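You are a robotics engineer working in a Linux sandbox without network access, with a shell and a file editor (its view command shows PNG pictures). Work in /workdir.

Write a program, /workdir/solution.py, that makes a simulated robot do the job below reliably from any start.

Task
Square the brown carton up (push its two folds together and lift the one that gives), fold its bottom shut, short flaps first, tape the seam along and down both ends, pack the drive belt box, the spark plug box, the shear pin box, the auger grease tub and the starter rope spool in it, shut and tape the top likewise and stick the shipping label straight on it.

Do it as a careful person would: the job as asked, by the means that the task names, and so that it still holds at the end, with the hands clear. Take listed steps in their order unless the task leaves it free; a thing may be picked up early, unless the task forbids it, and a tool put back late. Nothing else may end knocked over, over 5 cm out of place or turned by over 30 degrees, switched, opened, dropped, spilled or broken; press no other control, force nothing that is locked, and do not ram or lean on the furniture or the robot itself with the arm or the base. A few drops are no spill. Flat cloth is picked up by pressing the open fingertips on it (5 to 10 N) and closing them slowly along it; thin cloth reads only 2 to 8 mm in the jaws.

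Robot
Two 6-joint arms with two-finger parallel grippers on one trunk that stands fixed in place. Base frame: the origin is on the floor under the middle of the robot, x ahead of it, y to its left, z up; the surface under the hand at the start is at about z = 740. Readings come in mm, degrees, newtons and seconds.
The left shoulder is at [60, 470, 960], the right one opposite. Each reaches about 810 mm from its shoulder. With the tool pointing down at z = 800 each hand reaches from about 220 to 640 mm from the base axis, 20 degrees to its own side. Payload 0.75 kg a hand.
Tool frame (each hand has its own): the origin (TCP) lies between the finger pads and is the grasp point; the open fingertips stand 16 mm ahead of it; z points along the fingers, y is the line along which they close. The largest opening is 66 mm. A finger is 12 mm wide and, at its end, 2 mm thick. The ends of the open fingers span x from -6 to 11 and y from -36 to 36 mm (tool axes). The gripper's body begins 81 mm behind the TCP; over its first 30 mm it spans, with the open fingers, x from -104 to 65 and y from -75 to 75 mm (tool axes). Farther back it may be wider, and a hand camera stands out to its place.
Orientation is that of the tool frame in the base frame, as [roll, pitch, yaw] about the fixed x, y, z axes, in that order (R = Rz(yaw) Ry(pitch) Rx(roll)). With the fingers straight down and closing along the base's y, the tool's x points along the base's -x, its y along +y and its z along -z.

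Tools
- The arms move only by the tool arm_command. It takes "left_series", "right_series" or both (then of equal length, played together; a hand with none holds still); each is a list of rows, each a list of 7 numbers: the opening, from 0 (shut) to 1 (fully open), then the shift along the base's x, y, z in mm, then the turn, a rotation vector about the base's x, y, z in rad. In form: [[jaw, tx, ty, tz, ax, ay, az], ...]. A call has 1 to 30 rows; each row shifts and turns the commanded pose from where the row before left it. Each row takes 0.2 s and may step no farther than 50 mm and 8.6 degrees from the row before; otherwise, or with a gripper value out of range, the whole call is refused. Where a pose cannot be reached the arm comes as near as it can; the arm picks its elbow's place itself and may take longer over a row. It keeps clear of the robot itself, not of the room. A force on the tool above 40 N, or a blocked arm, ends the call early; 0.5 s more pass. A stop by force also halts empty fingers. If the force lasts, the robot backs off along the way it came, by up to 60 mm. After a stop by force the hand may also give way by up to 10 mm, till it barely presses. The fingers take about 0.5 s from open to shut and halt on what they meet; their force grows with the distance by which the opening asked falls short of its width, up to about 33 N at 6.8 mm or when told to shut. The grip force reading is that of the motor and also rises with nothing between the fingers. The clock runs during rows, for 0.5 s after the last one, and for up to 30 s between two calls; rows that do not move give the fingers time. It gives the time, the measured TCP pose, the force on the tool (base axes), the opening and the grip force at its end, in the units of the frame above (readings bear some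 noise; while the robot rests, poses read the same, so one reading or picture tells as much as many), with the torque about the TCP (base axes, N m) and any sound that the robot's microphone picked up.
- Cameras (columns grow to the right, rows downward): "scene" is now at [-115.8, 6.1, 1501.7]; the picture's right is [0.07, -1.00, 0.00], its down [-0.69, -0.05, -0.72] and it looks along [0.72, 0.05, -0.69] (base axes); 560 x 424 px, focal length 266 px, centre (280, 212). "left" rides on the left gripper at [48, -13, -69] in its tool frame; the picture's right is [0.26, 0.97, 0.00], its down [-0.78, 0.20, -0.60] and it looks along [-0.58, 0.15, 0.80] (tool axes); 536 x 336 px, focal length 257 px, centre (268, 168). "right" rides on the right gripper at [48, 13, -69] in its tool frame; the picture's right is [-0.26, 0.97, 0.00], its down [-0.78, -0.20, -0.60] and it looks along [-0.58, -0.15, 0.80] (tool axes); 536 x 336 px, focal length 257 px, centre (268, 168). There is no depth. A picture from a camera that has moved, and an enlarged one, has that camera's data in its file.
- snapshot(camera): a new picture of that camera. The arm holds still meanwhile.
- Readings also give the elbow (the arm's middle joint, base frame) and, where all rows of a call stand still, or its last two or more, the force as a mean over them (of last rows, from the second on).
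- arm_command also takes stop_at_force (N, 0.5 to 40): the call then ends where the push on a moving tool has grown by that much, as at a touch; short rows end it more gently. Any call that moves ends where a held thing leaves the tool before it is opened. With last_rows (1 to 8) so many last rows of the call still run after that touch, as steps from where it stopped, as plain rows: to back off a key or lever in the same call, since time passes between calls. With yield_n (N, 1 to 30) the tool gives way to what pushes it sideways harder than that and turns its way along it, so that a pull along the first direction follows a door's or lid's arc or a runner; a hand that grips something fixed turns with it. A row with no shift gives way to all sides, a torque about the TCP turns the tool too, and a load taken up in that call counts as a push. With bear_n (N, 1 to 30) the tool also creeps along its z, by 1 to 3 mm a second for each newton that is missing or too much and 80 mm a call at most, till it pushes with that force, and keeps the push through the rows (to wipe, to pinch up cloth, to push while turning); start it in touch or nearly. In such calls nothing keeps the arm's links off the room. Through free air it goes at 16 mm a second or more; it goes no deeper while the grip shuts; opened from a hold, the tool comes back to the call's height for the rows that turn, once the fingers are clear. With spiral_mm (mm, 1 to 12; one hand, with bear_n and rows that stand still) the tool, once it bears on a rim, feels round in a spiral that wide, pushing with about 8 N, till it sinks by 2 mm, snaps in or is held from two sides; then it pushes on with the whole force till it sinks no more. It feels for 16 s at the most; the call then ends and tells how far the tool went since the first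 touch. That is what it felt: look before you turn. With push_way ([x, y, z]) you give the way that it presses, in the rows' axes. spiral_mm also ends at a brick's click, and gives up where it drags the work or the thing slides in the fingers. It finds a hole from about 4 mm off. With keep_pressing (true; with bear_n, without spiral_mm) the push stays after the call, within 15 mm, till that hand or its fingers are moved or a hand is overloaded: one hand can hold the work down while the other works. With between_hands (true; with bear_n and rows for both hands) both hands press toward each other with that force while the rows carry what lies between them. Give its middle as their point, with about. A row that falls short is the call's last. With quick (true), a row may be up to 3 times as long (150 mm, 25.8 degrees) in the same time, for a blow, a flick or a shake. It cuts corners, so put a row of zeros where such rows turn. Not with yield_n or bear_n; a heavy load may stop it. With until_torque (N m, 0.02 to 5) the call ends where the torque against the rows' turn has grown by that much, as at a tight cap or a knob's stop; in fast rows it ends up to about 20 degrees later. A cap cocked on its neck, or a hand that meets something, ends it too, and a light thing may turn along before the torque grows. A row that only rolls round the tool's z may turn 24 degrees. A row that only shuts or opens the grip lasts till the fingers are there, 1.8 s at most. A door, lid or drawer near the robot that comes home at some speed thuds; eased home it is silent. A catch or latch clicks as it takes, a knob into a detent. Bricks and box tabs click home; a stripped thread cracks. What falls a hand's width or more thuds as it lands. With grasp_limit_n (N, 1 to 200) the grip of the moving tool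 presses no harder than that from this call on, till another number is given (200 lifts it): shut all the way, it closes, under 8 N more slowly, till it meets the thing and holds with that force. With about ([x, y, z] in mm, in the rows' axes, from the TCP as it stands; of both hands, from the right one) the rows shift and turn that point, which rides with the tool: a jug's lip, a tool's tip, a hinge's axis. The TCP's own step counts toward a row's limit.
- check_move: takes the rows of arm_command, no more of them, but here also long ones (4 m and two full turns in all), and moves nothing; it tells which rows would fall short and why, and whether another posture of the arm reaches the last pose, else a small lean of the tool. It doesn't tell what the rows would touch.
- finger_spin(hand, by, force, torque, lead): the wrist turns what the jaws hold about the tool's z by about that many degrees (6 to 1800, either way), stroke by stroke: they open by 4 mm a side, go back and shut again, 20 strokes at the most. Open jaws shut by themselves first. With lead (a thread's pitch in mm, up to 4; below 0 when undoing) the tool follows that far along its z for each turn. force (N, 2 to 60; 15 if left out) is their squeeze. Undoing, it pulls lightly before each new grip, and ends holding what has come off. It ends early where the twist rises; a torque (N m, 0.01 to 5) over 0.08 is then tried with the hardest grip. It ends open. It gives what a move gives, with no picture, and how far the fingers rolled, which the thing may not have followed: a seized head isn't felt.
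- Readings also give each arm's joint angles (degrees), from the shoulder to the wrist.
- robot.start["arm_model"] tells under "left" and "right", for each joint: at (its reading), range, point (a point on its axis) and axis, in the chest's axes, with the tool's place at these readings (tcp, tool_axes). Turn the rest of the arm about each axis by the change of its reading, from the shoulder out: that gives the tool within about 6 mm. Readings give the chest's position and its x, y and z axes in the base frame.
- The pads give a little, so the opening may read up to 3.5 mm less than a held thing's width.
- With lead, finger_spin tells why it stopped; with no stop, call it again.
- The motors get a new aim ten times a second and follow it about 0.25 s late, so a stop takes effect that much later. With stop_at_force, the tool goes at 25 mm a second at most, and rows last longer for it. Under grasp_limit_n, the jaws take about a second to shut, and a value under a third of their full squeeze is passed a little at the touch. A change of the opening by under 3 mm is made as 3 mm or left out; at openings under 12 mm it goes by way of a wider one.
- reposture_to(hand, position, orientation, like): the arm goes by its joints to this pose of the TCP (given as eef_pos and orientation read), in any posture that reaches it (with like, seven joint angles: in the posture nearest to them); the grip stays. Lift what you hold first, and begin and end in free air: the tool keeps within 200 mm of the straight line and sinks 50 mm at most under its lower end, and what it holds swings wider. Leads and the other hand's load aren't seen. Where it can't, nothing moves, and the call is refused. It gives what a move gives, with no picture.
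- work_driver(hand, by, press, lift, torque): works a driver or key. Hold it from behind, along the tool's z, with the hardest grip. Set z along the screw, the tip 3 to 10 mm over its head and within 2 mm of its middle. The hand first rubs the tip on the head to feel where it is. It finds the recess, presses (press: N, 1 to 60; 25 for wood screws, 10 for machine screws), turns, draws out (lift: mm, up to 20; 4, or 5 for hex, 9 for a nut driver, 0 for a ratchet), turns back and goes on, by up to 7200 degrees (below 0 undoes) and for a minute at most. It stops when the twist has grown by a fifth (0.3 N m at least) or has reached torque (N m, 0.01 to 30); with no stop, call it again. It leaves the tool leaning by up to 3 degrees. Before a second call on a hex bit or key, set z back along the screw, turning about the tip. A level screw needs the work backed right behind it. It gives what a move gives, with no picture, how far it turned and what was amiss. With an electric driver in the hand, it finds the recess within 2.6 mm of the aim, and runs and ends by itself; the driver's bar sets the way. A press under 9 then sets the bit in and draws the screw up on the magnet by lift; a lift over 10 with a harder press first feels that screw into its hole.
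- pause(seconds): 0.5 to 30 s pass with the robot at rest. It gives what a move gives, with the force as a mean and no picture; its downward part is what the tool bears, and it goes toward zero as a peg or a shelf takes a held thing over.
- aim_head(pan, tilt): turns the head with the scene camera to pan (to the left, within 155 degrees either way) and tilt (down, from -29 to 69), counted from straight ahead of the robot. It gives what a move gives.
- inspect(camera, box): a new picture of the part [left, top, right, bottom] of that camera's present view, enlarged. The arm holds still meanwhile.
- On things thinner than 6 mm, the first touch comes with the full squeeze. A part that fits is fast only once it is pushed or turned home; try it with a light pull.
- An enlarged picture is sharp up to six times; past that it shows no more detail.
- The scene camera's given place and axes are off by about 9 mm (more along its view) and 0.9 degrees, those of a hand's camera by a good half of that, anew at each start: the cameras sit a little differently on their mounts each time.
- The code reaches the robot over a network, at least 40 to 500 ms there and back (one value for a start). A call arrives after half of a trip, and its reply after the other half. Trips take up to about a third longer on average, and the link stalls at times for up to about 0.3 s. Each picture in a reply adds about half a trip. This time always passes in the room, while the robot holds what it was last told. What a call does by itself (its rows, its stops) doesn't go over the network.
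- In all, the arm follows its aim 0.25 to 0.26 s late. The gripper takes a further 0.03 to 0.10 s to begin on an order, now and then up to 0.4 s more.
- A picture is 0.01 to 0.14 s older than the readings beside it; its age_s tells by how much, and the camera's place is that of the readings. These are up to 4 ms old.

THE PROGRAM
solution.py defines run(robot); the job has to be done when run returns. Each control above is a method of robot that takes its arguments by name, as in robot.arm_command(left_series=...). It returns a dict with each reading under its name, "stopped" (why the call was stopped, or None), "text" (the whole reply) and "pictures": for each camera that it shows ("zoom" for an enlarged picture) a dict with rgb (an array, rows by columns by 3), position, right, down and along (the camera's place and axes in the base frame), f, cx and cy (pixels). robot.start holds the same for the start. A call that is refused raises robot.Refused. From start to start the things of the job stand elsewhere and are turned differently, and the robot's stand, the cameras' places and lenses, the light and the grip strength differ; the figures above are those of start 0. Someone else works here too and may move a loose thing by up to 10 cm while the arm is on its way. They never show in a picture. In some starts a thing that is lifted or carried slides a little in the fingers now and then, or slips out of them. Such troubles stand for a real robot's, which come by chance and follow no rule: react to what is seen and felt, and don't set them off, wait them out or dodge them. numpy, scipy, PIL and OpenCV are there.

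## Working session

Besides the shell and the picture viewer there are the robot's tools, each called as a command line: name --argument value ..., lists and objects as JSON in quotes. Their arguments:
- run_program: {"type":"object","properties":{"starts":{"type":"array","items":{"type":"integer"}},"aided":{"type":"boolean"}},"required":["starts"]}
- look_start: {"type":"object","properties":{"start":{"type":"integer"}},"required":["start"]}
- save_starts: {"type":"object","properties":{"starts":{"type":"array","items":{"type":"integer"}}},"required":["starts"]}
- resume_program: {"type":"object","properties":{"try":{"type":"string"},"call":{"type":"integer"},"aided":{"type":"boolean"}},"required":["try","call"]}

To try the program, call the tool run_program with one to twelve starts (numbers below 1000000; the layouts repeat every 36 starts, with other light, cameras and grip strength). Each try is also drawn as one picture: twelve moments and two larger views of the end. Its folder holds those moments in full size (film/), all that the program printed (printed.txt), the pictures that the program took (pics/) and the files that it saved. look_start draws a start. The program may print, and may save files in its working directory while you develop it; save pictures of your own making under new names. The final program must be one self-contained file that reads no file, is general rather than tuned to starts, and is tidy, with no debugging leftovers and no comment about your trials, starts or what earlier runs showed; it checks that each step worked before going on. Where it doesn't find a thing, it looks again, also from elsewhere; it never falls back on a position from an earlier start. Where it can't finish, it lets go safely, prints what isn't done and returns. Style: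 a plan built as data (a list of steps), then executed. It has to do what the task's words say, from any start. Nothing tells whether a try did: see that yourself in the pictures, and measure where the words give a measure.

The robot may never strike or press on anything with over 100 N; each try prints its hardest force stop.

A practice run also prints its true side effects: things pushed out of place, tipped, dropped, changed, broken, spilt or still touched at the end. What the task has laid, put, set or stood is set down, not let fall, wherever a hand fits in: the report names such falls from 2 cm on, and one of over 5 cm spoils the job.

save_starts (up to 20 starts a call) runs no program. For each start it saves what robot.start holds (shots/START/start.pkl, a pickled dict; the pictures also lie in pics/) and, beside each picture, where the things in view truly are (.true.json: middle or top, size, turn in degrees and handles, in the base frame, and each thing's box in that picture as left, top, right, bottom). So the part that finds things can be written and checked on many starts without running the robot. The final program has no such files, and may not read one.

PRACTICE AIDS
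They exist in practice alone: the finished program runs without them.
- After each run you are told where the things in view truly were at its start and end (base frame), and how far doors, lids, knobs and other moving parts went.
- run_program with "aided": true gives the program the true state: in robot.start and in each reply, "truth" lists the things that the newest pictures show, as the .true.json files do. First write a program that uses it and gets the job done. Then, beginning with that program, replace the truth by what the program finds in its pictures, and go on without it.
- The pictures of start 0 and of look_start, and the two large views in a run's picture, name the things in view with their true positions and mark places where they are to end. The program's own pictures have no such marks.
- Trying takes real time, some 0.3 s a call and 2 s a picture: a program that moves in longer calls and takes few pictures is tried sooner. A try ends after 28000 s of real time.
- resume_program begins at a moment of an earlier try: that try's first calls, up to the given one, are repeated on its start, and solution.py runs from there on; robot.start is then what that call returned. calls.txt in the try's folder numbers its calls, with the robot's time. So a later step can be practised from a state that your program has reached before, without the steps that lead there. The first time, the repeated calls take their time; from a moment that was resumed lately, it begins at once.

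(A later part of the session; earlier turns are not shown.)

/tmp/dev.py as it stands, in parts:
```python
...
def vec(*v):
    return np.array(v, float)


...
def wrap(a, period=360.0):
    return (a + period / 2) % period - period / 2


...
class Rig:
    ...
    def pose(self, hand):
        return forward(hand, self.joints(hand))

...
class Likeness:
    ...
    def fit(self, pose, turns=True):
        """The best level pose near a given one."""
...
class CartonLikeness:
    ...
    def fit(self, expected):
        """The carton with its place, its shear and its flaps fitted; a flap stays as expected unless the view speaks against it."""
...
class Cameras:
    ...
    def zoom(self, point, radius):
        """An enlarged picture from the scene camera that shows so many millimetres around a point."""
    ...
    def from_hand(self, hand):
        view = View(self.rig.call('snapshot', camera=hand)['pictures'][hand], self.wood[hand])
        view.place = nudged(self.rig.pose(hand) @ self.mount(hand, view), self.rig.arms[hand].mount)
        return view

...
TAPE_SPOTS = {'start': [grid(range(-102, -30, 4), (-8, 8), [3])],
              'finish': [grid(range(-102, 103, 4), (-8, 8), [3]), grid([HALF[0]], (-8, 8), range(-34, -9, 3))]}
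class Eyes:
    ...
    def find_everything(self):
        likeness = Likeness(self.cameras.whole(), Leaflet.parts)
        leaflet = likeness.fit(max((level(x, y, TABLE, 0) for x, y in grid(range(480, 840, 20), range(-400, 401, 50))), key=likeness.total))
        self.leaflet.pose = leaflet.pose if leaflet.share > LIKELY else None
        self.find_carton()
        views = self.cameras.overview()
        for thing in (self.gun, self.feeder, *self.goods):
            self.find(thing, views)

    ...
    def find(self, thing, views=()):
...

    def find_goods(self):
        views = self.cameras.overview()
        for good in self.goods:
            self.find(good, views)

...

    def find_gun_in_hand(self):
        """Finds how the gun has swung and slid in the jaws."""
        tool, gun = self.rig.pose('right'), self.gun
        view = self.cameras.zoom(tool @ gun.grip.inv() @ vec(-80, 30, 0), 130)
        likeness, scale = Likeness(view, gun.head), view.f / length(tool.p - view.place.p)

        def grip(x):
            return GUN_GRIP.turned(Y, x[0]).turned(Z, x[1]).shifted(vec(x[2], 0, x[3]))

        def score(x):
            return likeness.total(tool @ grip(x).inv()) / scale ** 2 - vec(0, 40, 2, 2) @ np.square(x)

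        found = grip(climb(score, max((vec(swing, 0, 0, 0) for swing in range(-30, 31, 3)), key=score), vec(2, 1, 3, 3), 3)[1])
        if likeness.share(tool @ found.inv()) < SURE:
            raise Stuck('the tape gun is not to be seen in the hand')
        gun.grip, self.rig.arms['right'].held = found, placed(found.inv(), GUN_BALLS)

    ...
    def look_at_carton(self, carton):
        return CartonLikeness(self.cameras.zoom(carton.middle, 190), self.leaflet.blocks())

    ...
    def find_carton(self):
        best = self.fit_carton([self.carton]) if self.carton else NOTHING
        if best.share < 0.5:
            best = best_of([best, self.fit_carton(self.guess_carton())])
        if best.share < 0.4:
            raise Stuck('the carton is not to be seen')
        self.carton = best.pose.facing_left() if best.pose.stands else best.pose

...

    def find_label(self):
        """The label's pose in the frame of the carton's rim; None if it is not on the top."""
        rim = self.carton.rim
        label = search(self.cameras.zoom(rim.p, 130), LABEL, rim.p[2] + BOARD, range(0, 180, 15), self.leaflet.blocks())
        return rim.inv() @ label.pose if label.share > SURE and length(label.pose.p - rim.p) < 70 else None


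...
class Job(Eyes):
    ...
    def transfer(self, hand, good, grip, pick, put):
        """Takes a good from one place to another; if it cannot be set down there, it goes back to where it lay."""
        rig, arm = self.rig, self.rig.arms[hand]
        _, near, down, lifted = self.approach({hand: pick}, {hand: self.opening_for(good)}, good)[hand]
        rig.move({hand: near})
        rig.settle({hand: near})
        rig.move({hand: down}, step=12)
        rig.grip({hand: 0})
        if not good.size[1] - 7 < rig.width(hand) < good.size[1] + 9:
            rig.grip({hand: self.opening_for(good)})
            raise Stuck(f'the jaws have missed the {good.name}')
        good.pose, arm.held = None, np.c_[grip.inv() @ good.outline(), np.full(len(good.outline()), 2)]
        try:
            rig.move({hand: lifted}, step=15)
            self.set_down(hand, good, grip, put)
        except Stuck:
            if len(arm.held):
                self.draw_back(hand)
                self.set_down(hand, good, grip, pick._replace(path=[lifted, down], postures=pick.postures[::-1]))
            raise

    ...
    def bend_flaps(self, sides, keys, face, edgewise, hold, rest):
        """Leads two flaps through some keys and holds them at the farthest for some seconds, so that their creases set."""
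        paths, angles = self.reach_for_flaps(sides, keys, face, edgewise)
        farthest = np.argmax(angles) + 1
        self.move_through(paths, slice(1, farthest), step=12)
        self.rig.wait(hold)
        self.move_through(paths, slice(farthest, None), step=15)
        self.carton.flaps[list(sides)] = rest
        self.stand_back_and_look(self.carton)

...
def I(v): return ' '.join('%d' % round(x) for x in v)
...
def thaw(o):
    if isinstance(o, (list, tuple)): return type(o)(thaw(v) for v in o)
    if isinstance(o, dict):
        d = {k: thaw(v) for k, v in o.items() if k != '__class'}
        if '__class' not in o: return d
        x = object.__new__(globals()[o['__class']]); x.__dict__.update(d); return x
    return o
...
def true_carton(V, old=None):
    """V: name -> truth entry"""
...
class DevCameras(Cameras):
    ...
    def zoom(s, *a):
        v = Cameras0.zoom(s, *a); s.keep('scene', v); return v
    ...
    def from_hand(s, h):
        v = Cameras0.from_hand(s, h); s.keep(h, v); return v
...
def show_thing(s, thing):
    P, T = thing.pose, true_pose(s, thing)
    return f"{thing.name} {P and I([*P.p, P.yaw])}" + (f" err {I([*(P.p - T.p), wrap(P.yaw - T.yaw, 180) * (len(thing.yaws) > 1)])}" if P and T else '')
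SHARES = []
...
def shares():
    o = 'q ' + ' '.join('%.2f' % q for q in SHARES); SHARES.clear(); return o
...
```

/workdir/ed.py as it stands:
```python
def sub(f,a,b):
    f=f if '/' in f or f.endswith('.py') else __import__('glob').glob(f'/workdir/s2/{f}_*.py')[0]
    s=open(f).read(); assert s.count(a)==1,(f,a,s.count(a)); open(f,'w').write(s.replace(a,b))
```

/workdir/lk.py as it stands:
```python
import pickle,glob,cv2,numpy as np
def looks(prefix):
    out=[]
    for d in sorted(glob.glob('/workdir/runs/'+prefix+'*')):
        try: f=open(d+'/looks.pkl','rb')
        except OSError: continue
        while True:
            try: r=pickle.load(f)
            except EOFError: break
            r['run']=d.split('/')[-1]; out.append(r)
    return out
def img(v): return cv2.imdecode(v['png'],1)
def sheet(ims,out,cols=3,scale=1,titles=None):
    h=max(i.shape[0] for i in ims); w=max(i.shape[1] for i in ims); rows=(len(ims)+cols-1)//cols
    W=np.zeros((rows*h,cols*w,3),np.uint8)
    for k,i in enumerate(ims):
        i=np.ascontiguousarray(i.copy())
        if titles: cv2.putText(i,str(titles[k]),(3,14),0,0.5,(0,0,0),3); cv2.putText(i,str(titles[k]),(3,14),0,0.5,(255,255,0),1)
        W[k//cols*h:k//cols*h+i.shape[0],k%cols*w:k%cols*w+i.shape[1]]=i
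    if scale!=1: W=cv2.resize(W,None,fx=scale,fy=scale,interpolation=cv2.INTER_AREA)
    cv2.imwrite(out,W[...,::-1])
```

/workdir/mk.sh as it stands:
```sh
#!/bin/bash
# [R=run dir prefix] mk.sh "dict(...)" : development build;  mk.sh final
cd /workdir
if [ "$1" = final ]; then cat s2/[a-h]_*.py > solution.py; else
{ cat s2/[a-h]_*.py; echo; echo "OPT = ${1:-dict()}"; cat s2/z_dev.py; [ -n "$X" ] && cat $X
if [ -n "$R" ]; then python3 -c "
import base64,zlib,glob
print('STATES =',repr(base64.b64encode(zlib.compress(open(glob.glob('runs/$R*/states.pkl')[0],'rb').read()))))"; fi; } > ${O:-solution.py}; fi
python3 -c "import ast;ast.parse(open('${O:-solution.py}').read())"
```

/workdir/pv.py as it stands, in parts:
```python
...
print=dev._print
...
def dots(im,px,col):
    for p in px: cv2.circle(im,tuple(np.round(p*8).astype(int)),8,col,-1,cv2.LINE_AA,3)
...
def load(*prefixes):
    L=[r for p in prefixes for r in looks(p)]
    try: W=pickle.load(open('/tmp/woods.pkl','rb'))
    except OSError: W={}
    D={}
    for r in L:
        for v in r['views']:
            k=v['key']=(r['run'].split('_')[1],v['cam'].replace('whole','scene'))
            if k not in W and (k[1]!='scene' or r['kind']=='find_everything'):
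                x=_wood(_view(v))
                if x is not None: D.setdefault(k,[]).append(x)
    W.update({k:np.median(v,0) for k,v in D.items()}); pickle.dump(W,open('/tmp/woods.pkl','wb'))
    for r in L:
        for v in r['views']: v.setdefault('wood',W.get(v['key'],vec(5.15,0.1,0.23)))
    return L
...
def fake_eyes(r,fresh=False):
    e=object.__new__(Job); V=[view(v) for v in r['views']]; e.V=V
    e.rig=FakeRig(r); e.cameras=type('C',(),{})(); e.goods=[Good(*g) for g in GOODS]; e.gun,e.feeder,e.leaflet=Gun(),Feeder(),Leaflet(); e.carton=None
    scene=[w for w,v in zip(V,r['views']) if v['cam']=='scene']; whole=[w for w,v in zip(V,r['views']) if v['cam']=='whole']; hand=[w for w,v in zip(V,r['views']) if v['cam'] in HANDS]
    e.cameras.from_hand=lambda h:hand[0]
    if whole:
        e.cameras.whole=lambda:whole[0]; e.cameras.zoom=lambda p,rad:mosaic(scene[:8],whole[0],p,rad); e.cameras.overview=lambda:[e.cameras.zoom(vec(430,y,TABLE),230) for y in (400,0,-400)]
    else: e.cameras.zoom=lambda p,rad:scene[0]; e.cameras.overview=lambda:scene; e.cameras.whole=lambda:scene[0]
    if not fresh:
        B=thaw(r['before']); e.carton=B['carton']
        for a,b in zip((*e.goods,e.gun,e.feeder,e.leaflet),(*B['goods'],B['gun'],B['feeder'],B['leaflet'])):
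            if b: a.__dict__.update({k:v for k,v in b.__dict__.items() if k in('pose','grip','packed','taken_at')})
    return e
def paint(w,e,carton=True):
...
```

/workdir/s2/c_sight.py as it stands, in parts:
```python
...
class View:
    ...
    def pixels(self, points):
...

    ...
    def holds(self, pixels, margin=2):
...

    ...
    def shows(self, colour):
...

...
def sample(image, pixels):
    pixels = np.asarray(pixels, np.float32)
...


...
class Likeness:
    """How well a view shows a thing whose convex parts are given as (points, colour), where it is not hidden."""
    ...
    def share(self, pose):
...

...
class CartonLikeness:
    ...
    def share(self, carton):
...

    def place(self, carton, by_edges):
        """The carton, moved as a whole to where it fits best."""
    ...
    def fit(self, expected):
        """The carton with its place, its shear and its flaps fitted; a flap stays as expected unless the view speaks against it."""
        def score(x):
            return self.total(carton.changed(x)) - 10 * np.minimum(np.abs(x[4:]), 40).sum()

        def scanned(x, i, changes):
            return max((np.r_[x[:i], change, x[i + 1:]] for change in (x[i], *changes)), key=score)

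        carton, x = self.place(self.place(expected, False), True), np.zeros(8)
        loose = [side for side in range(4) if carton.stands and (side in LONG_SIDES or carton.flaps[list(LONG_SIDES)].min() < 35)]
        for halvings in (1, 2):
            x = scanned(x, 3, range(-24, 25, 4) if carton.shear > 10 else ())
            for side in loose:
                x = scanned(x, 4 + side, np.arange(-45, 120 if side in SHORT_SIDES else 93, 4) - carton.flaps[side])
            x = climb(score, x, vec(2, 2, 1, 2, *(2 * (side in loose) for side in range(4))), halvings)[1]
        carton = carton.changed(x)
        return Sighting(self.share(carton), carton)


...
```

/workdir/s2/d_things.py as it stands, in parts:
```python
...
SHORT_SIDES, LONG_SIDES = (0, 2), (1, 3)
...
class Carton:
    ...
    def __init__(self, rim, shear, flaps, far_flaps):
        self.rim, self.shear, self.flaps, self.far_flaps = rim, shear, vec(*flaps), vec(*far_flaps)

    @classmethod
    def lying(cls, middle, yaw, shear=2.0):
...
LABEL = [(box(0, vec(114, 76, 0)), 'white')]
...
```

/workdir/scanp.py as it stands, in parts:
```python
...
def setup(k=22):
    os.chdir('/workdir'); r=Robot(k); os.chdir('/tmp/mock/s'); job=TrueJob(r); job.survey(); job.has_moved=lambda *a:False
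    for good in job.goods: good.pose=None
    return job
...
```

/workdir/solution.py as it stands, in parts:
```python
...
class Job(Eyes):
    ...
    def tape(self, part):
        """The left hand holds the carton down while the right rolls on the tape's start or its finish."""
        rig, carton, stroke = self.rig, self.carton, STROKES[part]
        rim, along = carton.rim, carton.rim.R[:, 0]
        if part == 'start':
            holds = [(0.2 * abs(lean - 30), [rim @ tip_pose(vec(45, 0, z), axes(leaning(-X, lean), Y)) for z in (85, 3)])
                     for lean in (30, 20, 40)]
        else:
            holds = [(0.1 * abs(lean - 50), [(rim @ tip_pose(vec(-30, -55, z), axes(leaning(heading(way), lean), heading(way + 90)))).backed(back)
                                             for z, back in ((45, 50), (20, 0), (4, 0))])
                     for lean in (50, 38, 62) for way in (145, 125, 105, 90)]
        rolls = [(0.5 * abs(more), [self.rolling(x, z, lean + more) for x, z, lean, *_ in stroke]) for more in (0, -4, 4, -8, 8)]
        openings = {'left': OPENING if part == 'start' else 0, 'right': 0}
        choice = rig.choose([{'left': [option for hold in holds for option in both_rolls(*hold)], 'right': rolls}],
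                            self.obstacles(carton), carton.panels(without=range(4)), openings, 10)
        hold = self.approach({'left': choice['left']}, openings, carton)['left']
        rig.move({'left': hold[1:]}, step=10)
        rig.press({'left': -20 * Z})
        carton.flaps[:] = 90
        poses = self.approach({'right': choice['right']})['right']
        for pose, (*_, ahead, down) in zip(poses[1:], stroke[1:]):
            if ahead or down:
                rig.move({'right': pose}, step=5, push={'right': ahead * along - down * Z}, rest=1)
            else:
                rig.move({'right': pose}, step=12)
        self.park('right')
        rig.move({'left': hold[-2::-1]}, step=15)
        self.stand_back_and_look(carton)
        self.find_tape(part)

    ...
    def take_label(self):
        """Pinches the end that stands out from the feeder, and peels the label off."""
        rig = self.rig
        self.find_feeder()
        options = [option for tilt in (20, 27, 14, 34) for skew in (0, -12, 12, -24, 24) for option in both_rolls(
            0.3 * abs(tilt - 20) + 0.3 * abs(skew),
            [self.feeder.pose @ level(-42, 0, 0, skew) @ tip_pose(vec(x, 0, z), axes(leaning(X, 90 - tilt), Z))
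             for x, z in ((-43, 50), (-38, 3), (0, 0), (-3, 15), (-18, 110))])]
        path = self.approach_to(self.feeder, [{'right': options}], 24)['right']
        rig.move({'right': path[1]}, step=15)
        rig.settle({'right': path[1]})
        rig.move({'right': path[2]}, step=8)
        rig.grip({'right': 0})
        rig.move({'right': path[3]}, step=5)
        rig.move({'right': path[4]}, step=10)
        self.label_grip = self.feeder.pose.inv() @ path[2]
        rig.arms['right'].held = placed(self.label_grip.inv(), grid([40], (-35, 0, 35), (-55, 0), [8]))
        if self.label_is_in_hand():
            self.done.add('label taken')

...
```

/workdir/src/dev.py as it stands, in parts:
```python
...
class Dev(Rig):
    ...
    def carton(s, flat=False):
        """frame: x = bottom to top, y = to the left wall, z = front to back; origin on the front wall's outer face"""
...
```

View /tmp/a.png

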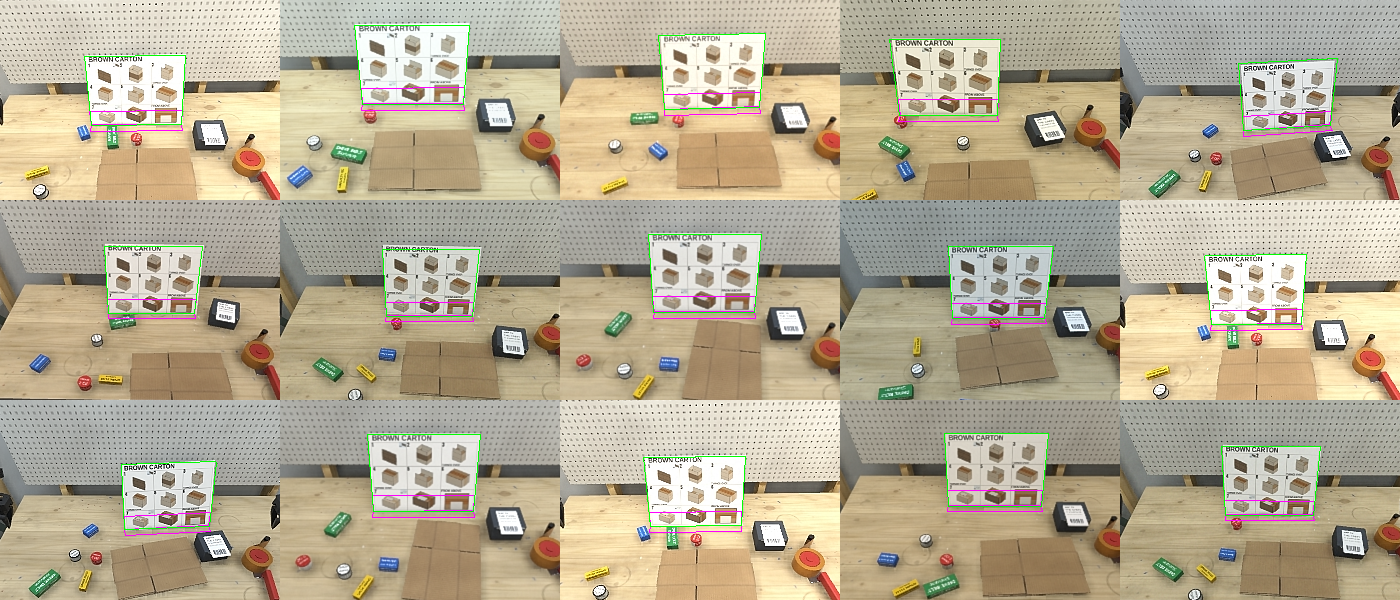

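```bash
cd /workdir; cat > t3.py <<'EOF'
from pv import *
import time,sys
L=load('079','082','083')
kinds=sys.argv[1].split(','); part=int(sys.argv[2]) if len(sys.argv)>2 else None
ims=[];tit=[];O=[]
def true_of(r):
    C=true_carton(r['views'][-1]['truth']); return C
for k,r in enumerate(L):
    if r['kind'] not in kinds or not r['views'] or part is not None and k%2!=part: continue
    e=fake_eyes(r); e.rig.T=r['T']; SHARES.clear(); t0=time.time(); show=False; res=''
    try:
        if r['kind']=='find_carton':
            E=e.carton; e.find_carton(); T=thaw(r['after'])['carton']; C=e.carton
            d=np.r_[(C.middle-T.middle)[:2],wrap(C.rim.yaw-T.rim.yaw),C.shear-T.shear,C.flaps-T.flaps]; res=shares()+' '+I(d)
            show=np.max(np.abs(d)/[8,8,2,5,10,10,10,10])>1 or len(res.split('.'))>2
            O.append((r['run'],r['tag'],d))
        elif r['kind']=='has_moved':
            a=r['args'][0]; th=e.goods[a[1]] if a[0]=='good' else {'Carton':e.carton,'Gun':e.gun,'Feeder':e.feeder}[a[1]]
            if th is e.carton:
                lk=e.look_at_carton(th); seen=lk.place(lk.place(th,False),True); d=np.r_[(seen.middle-th.middle)[:2],wrap(seen.rim.yaw-th.rim.yaw)]; res='carton '+I(d)+' q%.2f'%lk.share(seen); e.carton=seen
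                show=np.max(np.abs(d)/[6,6,2.5])>1
            else:
                w=e.cameras.from_hand(0) if a[0]=='good' else e.cameras.zoom(0,0); s=Likeness(w,th.parts).fit(th.pose,len(th.yaws)>1)
                d=np.r_[(s.pose.p-th.pose.p)[:2],wrap(s.pose.yaw-th.pose.yaw)]; res=th.name[:9]+' '+I(d)+' q%.2f'%s.share; th.pose=s.pose
                show=np.max(np.abs(d)/[5,5,4])>1 or s.share<0.5
                if a[0]=='good': e.V=[w]
        elif r['kind']=='find_tape':
            w=e.V[0]; orange=np.float32(w.shows('orange')); res=r['args'][0]+' '+str([round(float(sample(orange, w.pixels(e.carton.rim @ spots)[None]).mean()),2) for spots in TAPE_SPOTS[r['args'][0]]]); show=True
        elif r['kind']=='label_is_in_hand':
            res='%.2f'%Likeness(e.V[0],LABEL).share(e.feeder.pose); e.V=e.V[:1]; show=True
        elif r['kind']=='find_label':
            P=e.find_label(); T=thaw(r['after'])['label']; res=f'{P and I([*P.p,P.yaw])} true {I([*T.p,T.yaw])}'; show=True
        elif r['kind'] in('find_gun','find_feeder'):
            th=e.gun if r['kind']=='find_gun' else e.feeder; e.find(th); res=shares()+show_thing(e,th)
        elif r['kind']=='find_goods':
            th=e.goods[r['args'][0][0]]
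            if not e.carton.holds(r['T'][th.name]['centre']): continue
            try: e.find(th)
            finally: res=shares()+show_thing(e,th)+str(th.packed); show=True
    except Stuck as x: res+=' STUCK '+str(x); show=True
    if show or r['kind'] not in('find_carton','has_moved'): print(r['run'],r['tag'][:30],res,'%.1fs'%(time.time()-t0))
    if show:
        im=paint(e.V[-1],e,r['kind']!='find_tape')
        if r['kind']=='find_tape':
            for spots in TAPE_SPOTS[r['args'][0]]: dots(im,e.V[0].pixels(e.carton.rim@spots),(0,0,255))
        ims.append(im); tit.append(r['run'][4:]+' '+res)
if ims: sheet(ims[:20],'/tmp/a%s.png'%('' if part is None else part),4,0.75,tit)
if O: pickle.dump(O,open(f'/tmp/O{part}.pkl','wb'))
EOF
python3 t3.py find_carton 0 & python3 t3.py find_carton 1 > /tmp/o1; wait; cat /tmp/o1
```

```text
079_start18 fold the short bottom flaps do q 0.67 -2 0 0 1 -10 2 1 0 2.3s
079_start22 fold the long bottom flaps q 0.70 -2 1 1 0 0 -1 0 12 3.7s
079_start3 fold the long bottom flaps q 0.72 -6 4 0 0 -2 13 -2 -3 2.2s
082_start12 spread the long bottom flaps q 0.66 2 3 0 0 -1 120 1 -2 2.6s
079_start3 fold the short bottom flaps do q 0.70 -5 4 1 1 -16 0 0 -1 2.6s
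079_start3 fold the long bottom flaps q 0.70 -6 4 0 1 0 13 -2 -2 3.5s
079_start3 fold the long bottom flaps q 0.72 -6 4 0 0 0 13 -2 -3 2.3s
082_start5 tape the bottom to the other e q 0.61 0 1 0 0 0 -11 0 -3 1.1s
```

```bash
cd /workdir; python3 -c "
import cv2,numpy as np
a=cv2.imread('/tmp/a0.png');b=cv2.imread('/tmp/a1.png');print(a.shape,b.shape);cv2.imwrite('/tmp/a.png',np.vstack([a,b]))"
```

```text
(318, 1680, 3) (318, 1680, 3)
```

View /tmp/a.png

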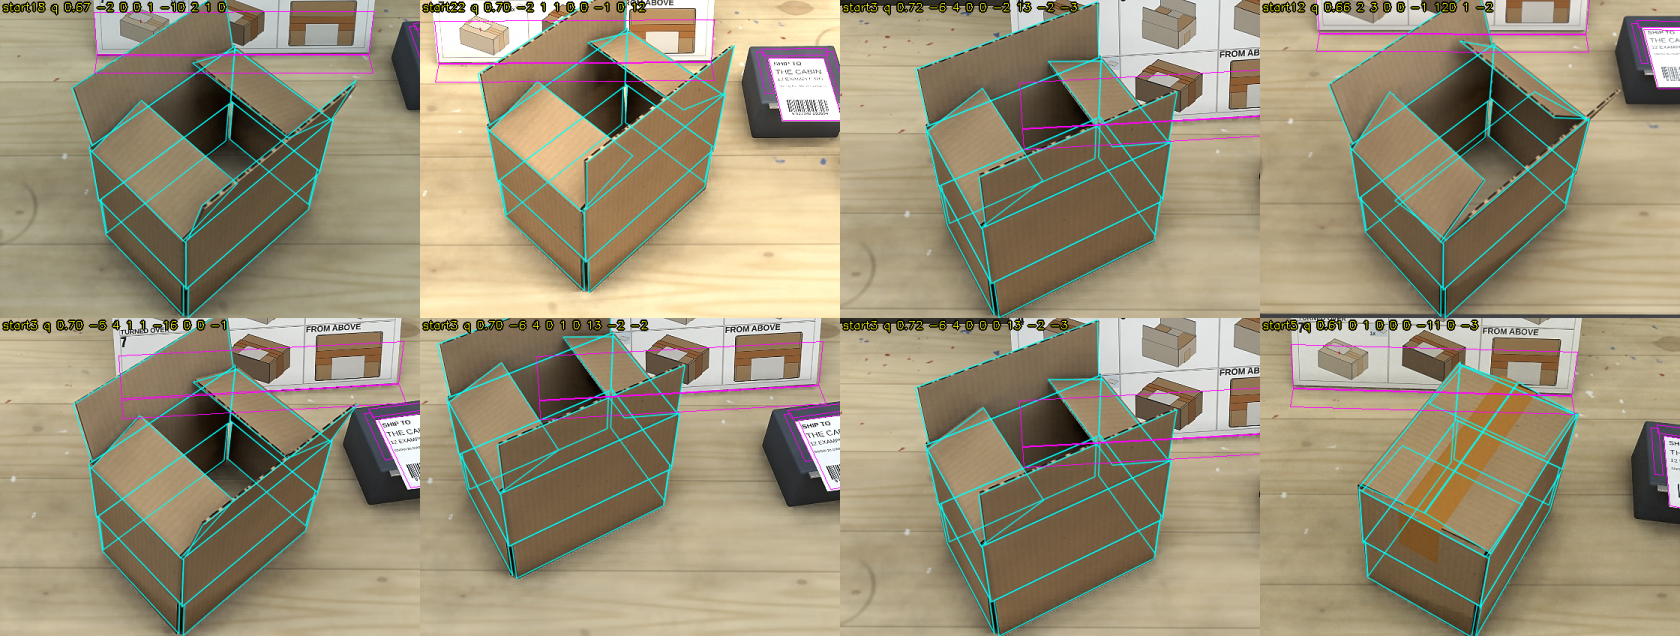

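```bash
cd /workdir; python3 - <<'EOF'
from ed import sub
sub('d',"""        self.rim, self.shear, self.flaps, self.far_flaps = rim, shear, vec(*flaps), vec(*far_flaps)
""","""        self.rim, self.shear, self.flaps, self.far_flaps = rim, shear, vec(*flaps), vec(*far_flaps)
        self.former = vec(*flaps)  # the flaps as they were last seen
""")
sub('c',"""                x = scanned(x, 4 + side, np.arange(-45, 120 if side in SHORT_SIDES else 93, 4) - carton.flaps[side])
""","""                undone = expected.former[side] - expected.flaps[side]
                x = scanned(x, 4 + side, np.arange(min(undone, 0) - 24, max(undone, 0) + 25, 4))
""")
sub('c',"""a flap stays as expected unless the view speaks against it.""","""a flap is sought between where it was and where it should be.""")
sub('g',"""        farthest = np.argmax(angles) + 1
""","""        farthest = np.argmax(angles) + 1
        self.carton.flaps[list(sides)] = rest
""")
sub('g',"""step=15)
        self.carton.flaps[list(sides)] = rest
""","""step=15)
""")
sub('pv.py',"e.carton=B['carton']\n","e.carton=B['carton']; e.carton.__dict__.setdefault('former',r.get('former',e.carton.flaps.copy()))\n")
sub('pv.py',"""    for r in L:
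        for v in r['views']: v.setdefault""","""    for a,r in zip(L,L[1:]):
        if a['run']==r['run'] and 'turn' not in r['tag'] and a['after']['carton']: r['former']=a['after']['carton']['flaps'].copy()
    for r in L:
        for v in r['views']: v.setdefault""")
EOF
python3 t3.py find_carton 0 & python3 t3.py find_carton 1 > /tmp/o1; wait; cat /tmp/o1; cat > t4.py <<'EOF'
from pv import *
O=[o for i in (0,1) for o in pickle.load(open(f'/tmp/O{i}.pkl','rb'))]
for t in dict.fromkeys(o[1] for o in O):
    D=np.array([o[2] for o in O if o[1]==t]); print(f'{t[-28:]:28}',len(D),'min',I(D.min(0)),' max',I(D.max(0)))
EOF
python3 t4.py
```

```text
079_start22 fold the long bottom flaps q 0.69 -3 1 0 0 -2 0 -2 12 2.7s
079_start3 fold the long bottom flaps q 0.71 -6 4 0 0 -2 12 -2 -3 1.6s
079_start3 fold the short bottom flaps do q 0.70 -4 3 1 1 -15 0 1 -2 1.8s
079_start3 fold the long bottom flaps q 0.70 -5 4 0 1 1 12 -3 -2 2.2s
079_start3 fold the long bottom flaps q 0.71 -5 4 0 1 0 12 3 -2 1.2s
w the flat carton into reach 10 min -5 -1 -1 0 0 0 0 0  max 4 4 0 0 0 0 0 0
square the carton up         11 min -4 -1 0 -1 0 0 0 0  max 3 4 1 1 0 0 0 0
stand it bottom up           7 min -5 0 -1 0 1 -1 0 -3  max 1 4 0 1 3 0 1 -2
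ld the short bottom flaps in 7 min -5 0 0 0 -3 -1 1 -4  max 2 3 0 1 0 2 3 -2
spread the long bottom flaps 7 min -4 0 0 0 -3 -1 0 -4  max 2 4 0 1 0 2 3 1
 the short bottom flaps down 7 min -4 0 -1 0 -15 -1 -3 -3  max 2 3 1 1 8 2 1 0
fold the long bottom flaps   13 min -6 -1 0 -1 -2 -2 -4 -4  max 3 4 0 1 1 12 7 12
h to start taping its bottom 4 min -2 1 -1 0 -4 -1 0 0  max 3 2 0 2 -2 4 0 1
 to finish taping its bottom 5 min -2 1 -1 0 0 -7 0 -5  max 3 3 0 0 0 -5 0 -2
 the bottom to the other end 5 min -2 1 -1 0 -1 -7 0 -5  max 3 2 0 0 0 -5 0 -2
turn the carton over         4 min -4 0 0 0 -2 -2 0 -1  max 2 2 0 0 1 0 2 0
carton into reach to pack it 4 min -2 1 -1 0 0 -2 -2 -1  max 2 2 0 0 1 -2 -1 0
spread the long top flaps    4 min -3 2 -1 -1 2 0 -2 0  max 2 3 0 -1 2 2 1 1
tape the bottom from one end 5 min -2 0 0 0 -1 -5 0 -4  max 3 2 1 0 0 -1 0 -2
pack the drive belt box      4 min -3 1 0 0 0 0 -2 -1  max 3 2 0 1 2 2 0 0
pack the spark plug box      4 min -3 1 0 -1 -2 0 -1 -1  max 2 2 0 0 1 2 2 1
pack the shear pin box       2 min -2 2 0 0 2 0 -1 0  max -1 2 0 0 2 2 2 1
pack the auger grease tub    2 min -3 2 0 0 1 1 -1 0  max -1 2 0 0 2 2 1 0
pack the starter rope spool  2 min -3 2 0 0 1 1 -2 1  max -1 2 0 0 2 2 -2 1
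tape the top from one end    2 min -3 1 0 0 0 -3 0 -5  max 0 1 0 0 0 2 0 1
lay the label on the carton  2 min -1 0 -1 0 0 -4 0 -7  max -1 1 2 0 0 -3 0 -5
make room for the carton     2 min -3 0 0 0 0 0 0 0  max -1 4 0 0 0 0 0 0
old the short top flaps down 2 min -3 1 0 -1 -4 2 0 -2  max -2 2 0 -1 -2 3 1 0
fold the long top flaps      2 min -2 2 0 -1 1 -8 0 0  max 0 2 0 0 2 -7 0 1
each to start taping its top 2 min -3 1 0 -1 0 -2 0 0  max 0 1 1 0 1 2 0 1
ach to finish taping its top 2 min -3 2 -1 0 0 -4 0 -8  max -1 2 0 1 0 1 0 -5
ape the top to the other end 2 min -2 2 -1 0 0 -6 0 -6  max -1 2 0 0 0 1 0 -6
e carton clear of the feeder 1 min -1 -1 2 0 0 -4 0 -6  max -1 -1 2 0 0 -4 0 -6
press the label on           2 min -1 0 0 0 0 -8 0 -6  max -1 2 2 0 0 -4 0 -6
```

```bash
cd /workdir; cat > /tmp/t5.py <<'EOF'
from pv import *
L=load('079','082','083')
for r in L:
    if r['kind']=='find_carton' and ('fold the' in r['tag'] and ' in' not in r['tag'] or 'spread' in r['tag']):
        e=fake_eyes(r); e.find_carton(); T=thaw(r['after'])['carton']; print(r['run'],r['tag'][:24],I(e.carton.flaps),' true',I(T.flaps),'yaw',round(T.rim.yaw))
EOF
cp /tmp/t5.py t5.py; python3 t5.py | sort -k2,5 & python3 t3.py has_moved > /tmp/o1; wait; cat /tmp/o1
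```

```text
079_start18 fold the long bottom fla 66 0 66 -2  true 68 0 69 0 yaw 135
079_start18 fold the long bottom fla 67 -1 65 -1  true 68 0 69 0 yaw 127
079_start18 fold the long bottom fla 68 3 71 -2  true 68 0 69 0 yaw 134
079_start22 fold the long bottom fla 68 -1 68 -3  true 70 0 68 -1 yaw 123
079_start22 fold the long bottom fla 68 0 66 -3  true 70 0 68 -15 yaw 135
079_start22 fold the long bottom fla 69 -1 65 -2  true 70 0 68 -1 yaw 123
079_start3 fold the long bottom fla 64 -2 68 -4  true 65 -14 70 -2 yaw 121
079_start3 fold the long bottom fla 65 -2 73 -4  true 65 -14 70 -2 yaw 121
079_start3 fold the long bottom fla 66 -2 67 -4  true 65 -14 70 -2 yaw 121
082_start12 fold the long bottom fla 87 49 89 49  true 87 51 89 53 yaw 134
082_start22 fold the long bottom fla 87 50 88 51  true 87 51 88 53 yaw 134
082_start30 fold the long bottom fla 87 49 93 50  true 87 50 88 53 yaw 134
082_start5 fold the long bottom fla 87 49 96 50  true 87 49 89 53 yaw 135
082_start22 fold the long top flaps 91 45 87 48  true 90 53 87 48 yaw 136
082_start5 fold the long top flaps 89 46 85 52  true 88 53 85 52 yaw 136
079_start18 fold the short bottom fl 69 -15 70 -15  true 78 -14 69 -14 yaw 134
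079_start22 fold the short bottom fl 70 -15 65 -18  true 78 -14 68 -15 yaw 135
079_start3 fold the short bottom fl 63 -14 71 -16  true 78 -14 70 -14 yaw 132
082_start12 fold the short bottom fl 86 -18 88 -21  true 87 -20 89 -20 yaw 134
082_start22 fold the short bottom fl 89 -20 86 -24  true 87 -20 88 -21 yaw 135
082_start30 fold the short bottom fl 90 -18 92 -22  true 87 -18 93 -20 yaw 134
082_start5 fold the short bottom fl 94 -19 94 -21  true 87 -19 96 -20 yaw 136
082_start22 fold the short top flaps 88 -17 88 -20  true 91 -19 87 -20 yaw 136
082_start5 fold the short top flaps 87 -14 85 -21  true 89 -17 85 -19 yaw 136
079_start18 spread the long bottom f 39 -16 42 -16  true 40 -14 40 -17 yaw 134
079_start22 spread the long bottom f 38 -15 43 -18  true 40 -14 40 -17 yaw 134
079_start3 spread the long bottom f 41 -14 42 -16  true 41 -14 42 -17 yaw 133
082_start12 spread the long bottom f 46 -18 51 -22  true 46 -20 51 -20 yaw 134
082_start22 spread the long bottom f 46 -19 52 -25  true 49 -20 51 -21 yaw 134
082_start30 spread the long bottom f 47 -18 53 -22  true 49 -18 52 -20 yaw 134
082_start5 spread the long bottom f 48 -19 53 -22  true 50 -19 52 -20 yaw 136
082_start12 spread the long top flap 1 -18 0 -18  true -1 -19 0 -18 yaw 134
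082_start22 spread the long top flap 2 -18 -2 -19  true 0 -19 0 -20 yaw 135
082_start30 spread the long top flap 2 -16 1 -20  true 0 -18 0 -20 yaw 137
082_start5 spread the long top flap 2 -17 0 -20  true 0 -17 0 -19 yaw 135
079_start3 make room for the carton starter r -7 5 0 q0.93 0.0s
079_start3 make room for the carton shear pin -6 7 1 q0.64 0.0s
079_start3 make room for the carton spark plu -7 6 1 q0.82 0.0s
079_start3 make room for the carton spark plu -6 5 1 q0.80 0.0s
079_start3 make room for the carton auger gre -5 5 0 q0.93 0.0s
082_start12 pack the spark plug box spark plu -104 9 0 q0.00 0.0s
082_start22 pack the spark plug box spark plu -2 0 1 q0.04 0.0s
082_start30 pack the drive belt box drive bel 6 -3 0 q0.90 0.0s
082_start30 pack the spark plug box spark plu 8 -3 0 q0.87 0.0s
082_start30 pack the spark plug box spark plu 32 1 5 q-0.86 0.0s
082_start5 make room for the carton spark plu 34 39 2 q0.17 0.0s
```

View /tmp/a.png

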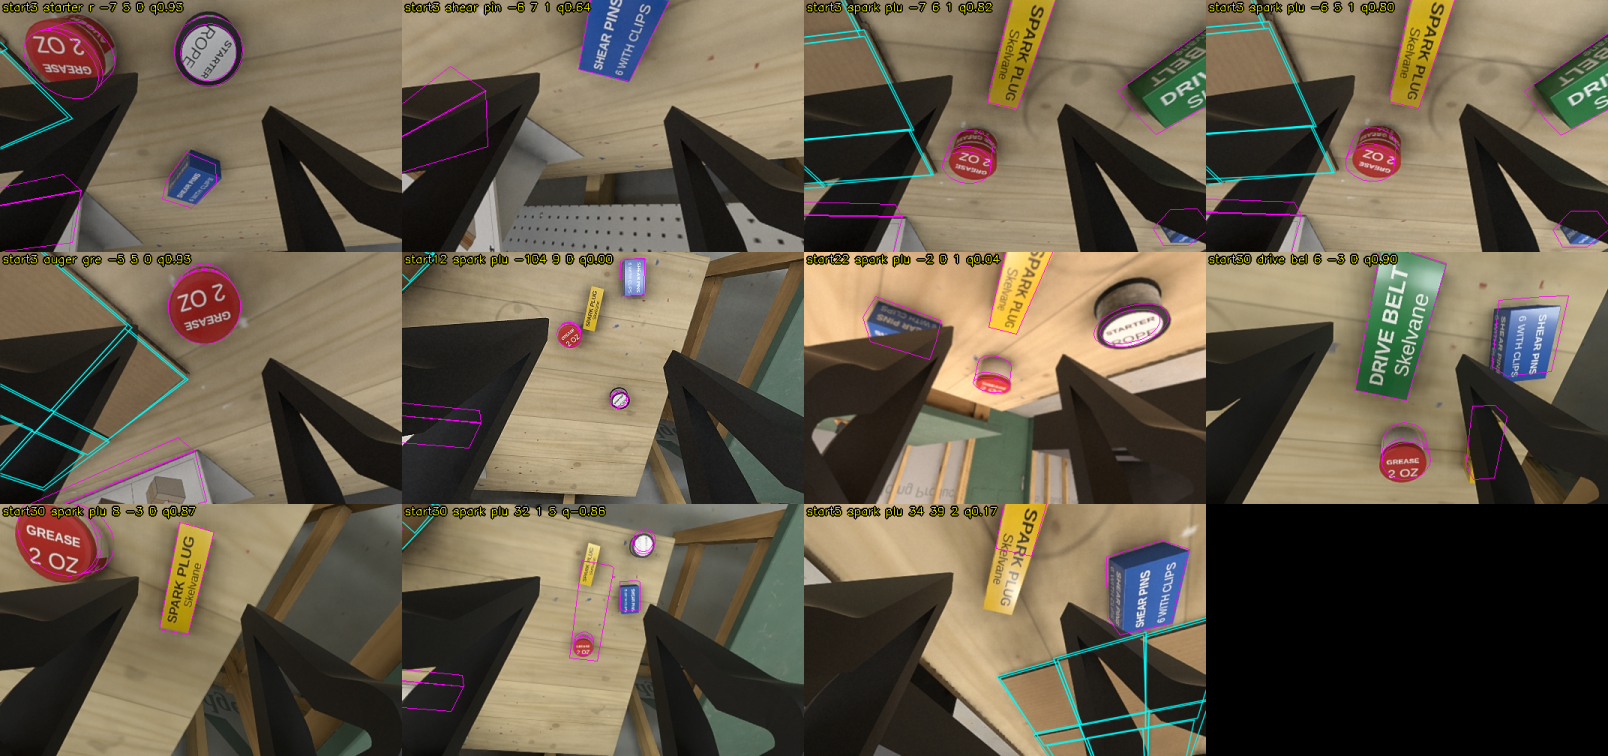

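```bash
cd /workdir; python3 t3.py find_tape,label_is_in_hand,find_label,find_gun,find_feeder
```

```text
082_start12 take the tape gun q 0.94tape gun 576 -488 769 11 err 4 3 0 1 0.3s
082_start12 tape the bottom from one end start [1.0] 0.0s
082_start12 tape the bottom to the other e finish [0.5, 0.0] 0.0s
082_start12 put the tape gun back q 0.95tape gun 580 -493 769 10 err 4 -1 0 0 0.2s
082_start22 take the tape gun q 0.91tape gun 523 -434 769 12 err 1 7 0 2 0.2s
082_start22 tape the bottom from one end start [1.0] 0.0s
082_start22 tape the bottom to the other e finish [1.0, 1.0] 0.0s
082_start22 put the tape gun back q 0.95tape gun 518 -405 769 20 err 0 -4 0 -2 0.2s
082_start22 take the tape gun q 0.95tape gun 519 -404 769 20 err 1 -4 0 -2 0.2s
082_start22 tape the top from one end start [0.17] 0.0s
082_start22 tape the top to the other end finish [0.82, 1.0] 0.0s
082_start22 put the tape gun back q 0.95tape gun 526 -404 769 20 err 1 -3 0 -1 0.3s
082_start22 take the label q 1.01label 514 -274 815 1 err -1 1 0 1 0.3s
082_start22 take the label -0.23 0.0s
082_start22 lay the label on the carton 2 4 3 -90 true -2 4 2 -90 0.1s
082_start22 press the label on 2 4 3 -90 true -2 4 1 -90 0.1s
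082_start30 take the tape gun q 0.93tape gun 621 -541 769 10 err -1 0 0 0 0.2s
082_start30 tape the bottom from one end start [1.0] 0.0s
082_start30 tape the bottom to the other e finish [1.0, 1.0] 0.0s
082_start30 put the tape gun back q 0.94tape gun 623 -538 769 11 err -1 -1 0 0 0.2s
082_start5 take the tape gun q 0.97tape gun 607 -608 769 0 err 0 -1 0 0 0.1s
082_start5 tape the bottom from one end start [1.0] 0.0s
082_start5 tape the bottom to the other e finish [1.0, 1.0] 0.0s
082_start5 put the tape gun back q 0.97tape gun 607 -609 769 0 err 0 -1 0 0 0.1s
082_start5 take the tape gun q 0.97tape gun 607 -609 769 0 err 0 -1 0 0 0.1s
082_start5 tape the top from one end start [1.0] 0.0s
082_start5 tape the top to the other end finish [1.0, 1.0] 0.0s
082_start5 put the tape gun back q 0.97tape gun 610 -610 769 0 err 0 -2 0 0 0.1s
082_start5 take the label q 1.01label 435 -359 815 -9 err -1 1 0 0 0.3s
082_start5 take the label -0.22 0.0s
082_start5 lay the label on the carton 5 -32 3 0 true 3 -31 2 180 0.1s
082_start5 press the label on 5 -32 3 0 true 3 -31 1 -180 0.1s
083_start12 tape the bottom from one end start [1.0] 0.0s
083_start12 tape the bottom to the other e finish [1.0, 1.0] 0.0s
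```

View /tmp/a.png

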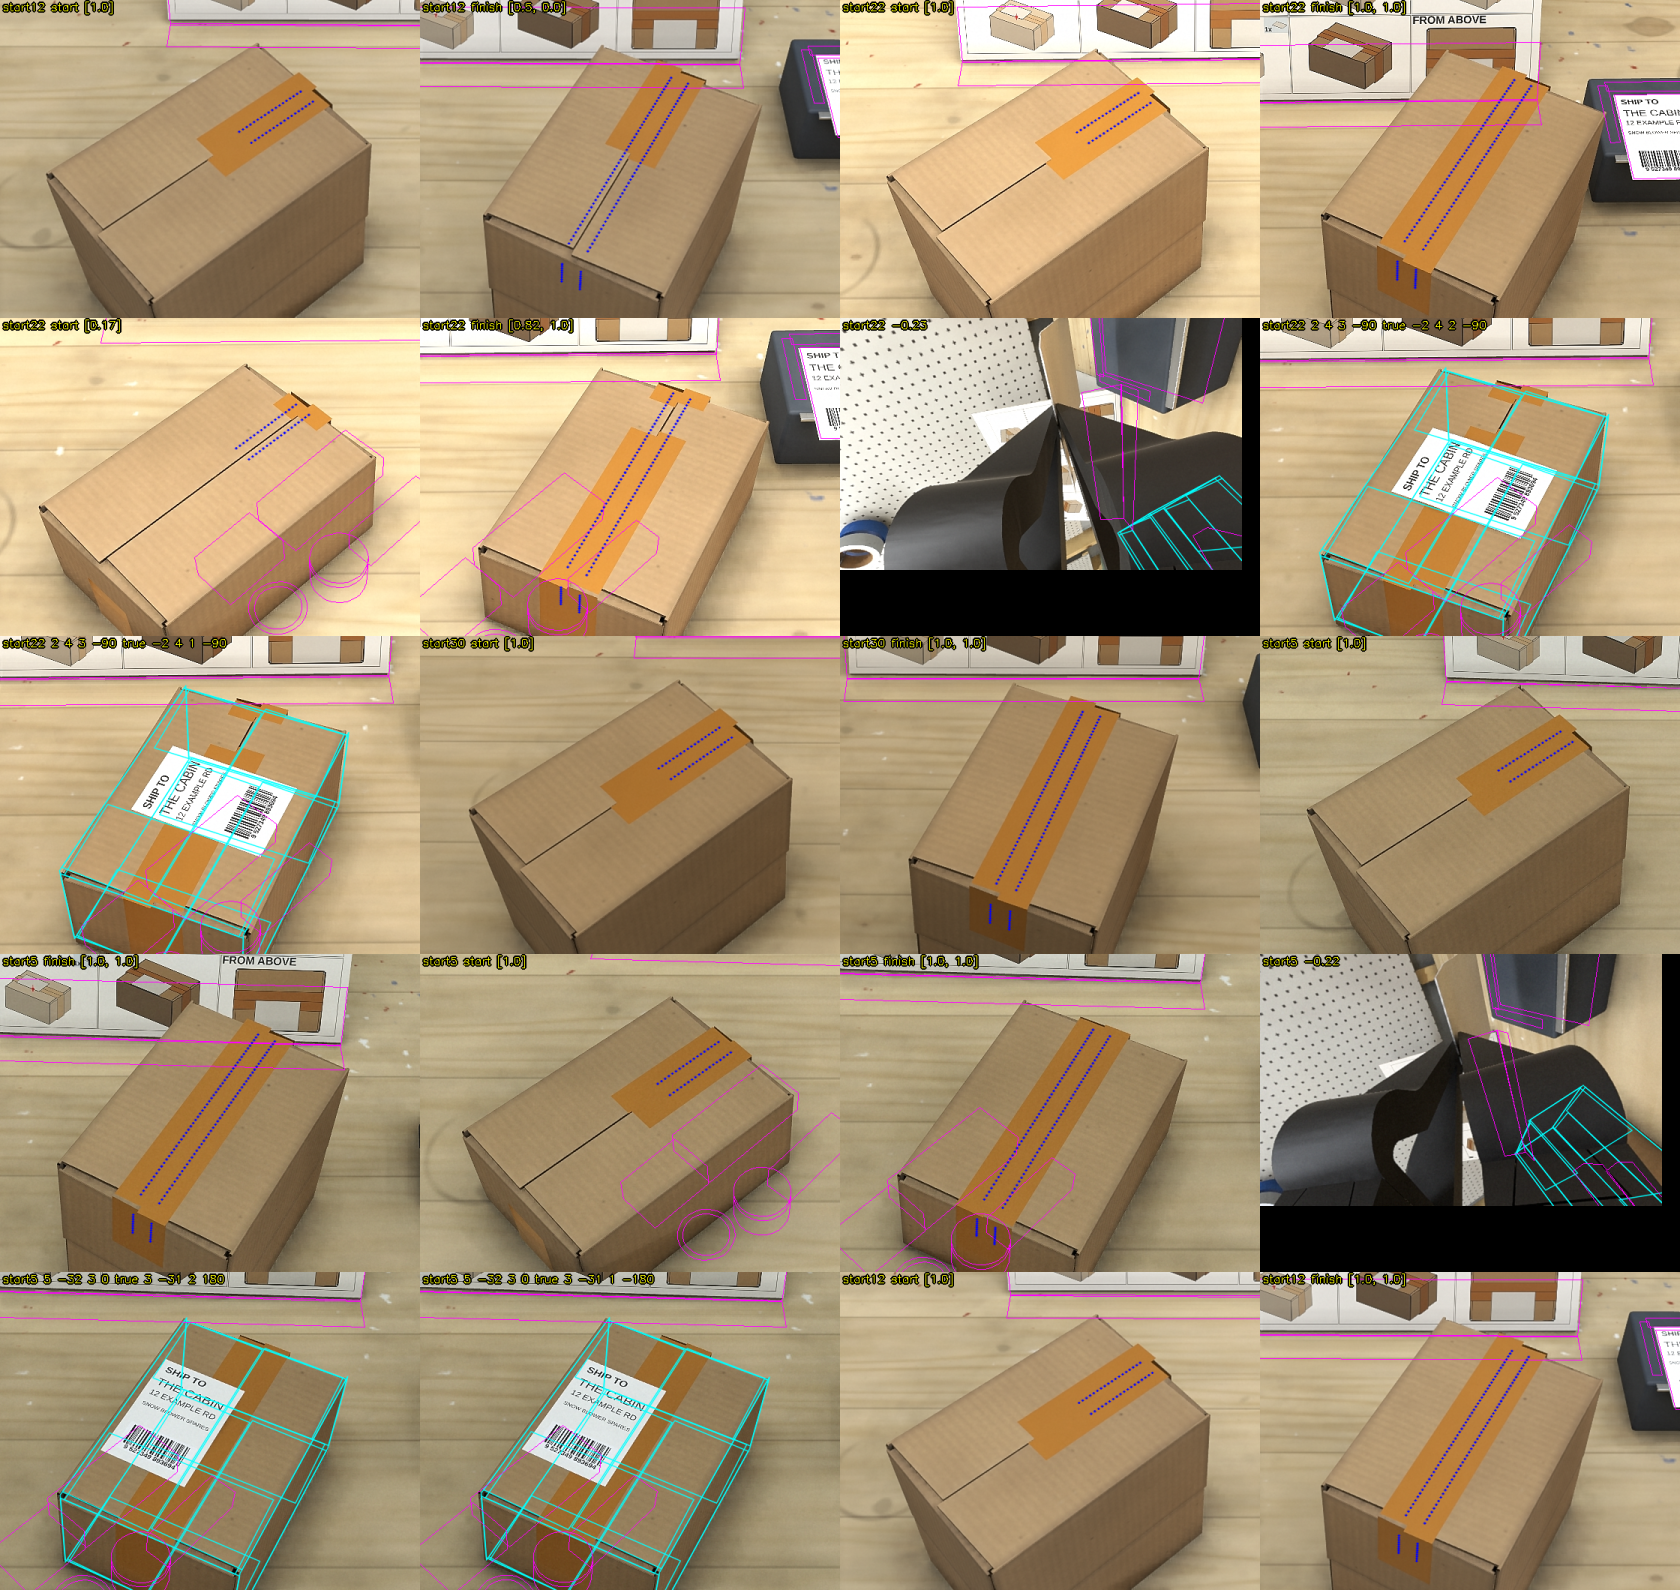

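```bash
cd /workdir; python3 t3.py find_goods
```

```text
082_start12 pack the drive belt box q 0.99drive belt box 396 6 753 136 err 8 2 -7 0True 0.0s
082_start22 pack the drive belt box q 0.99drive belt box 401 12 753 136 err 4 2 -7 0True 0.0s
082_start22 pack the spark plug box q -1.00 -1.00spark plug box 363 -52 766 -45 err 0 2 7 0False STUCK fake 0.0s
082_start22 pack the shear pin box q 0.13 0.13shear pin box 325 77 770 -44 err 2 -3 9 0False STUCK fake 0.1s
082_start22 pack the auger grease tub q 0.55auger grease tub 311 -4 758 0 err 1 1 -6 0True 0.1s
082_start22 pack the starter rope spool q -1.00 -1.00starter rope spool 269 39 772 -44 err 3 -6 10 0False STUCK fake 0.0s
082_start30 pack the drive belt box q 0.99drive belt box 394 14 753 139 err 9 0 -7 1True 0.0s
082_start5 pack the drive belt box q 0.99drive belt box 401 14 753 135 err 6 2 -7 0True 0.0s
082_start5 pack the spark plug box q -1.00 -1.00spark plug box 360 -54 766 135 err 3 1 7 -2False STUCK fake 0.0s
082_start5 pack the shear pin box q 0.26 0.26shear pin box 323 75 770 -45 err -5 0 9 0False STUCK fake 0.1s
082_start5 pack the auger grease tub q 0.43auger grease tub 310 -9 758 0 err 3 1 -5 0True 0.0s
082_start5 pack the starter rope spool q 0.23 0.23starter rope spool 267 37 772 -45 err -1 0 10 0False STUCK fake 0.1s
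```

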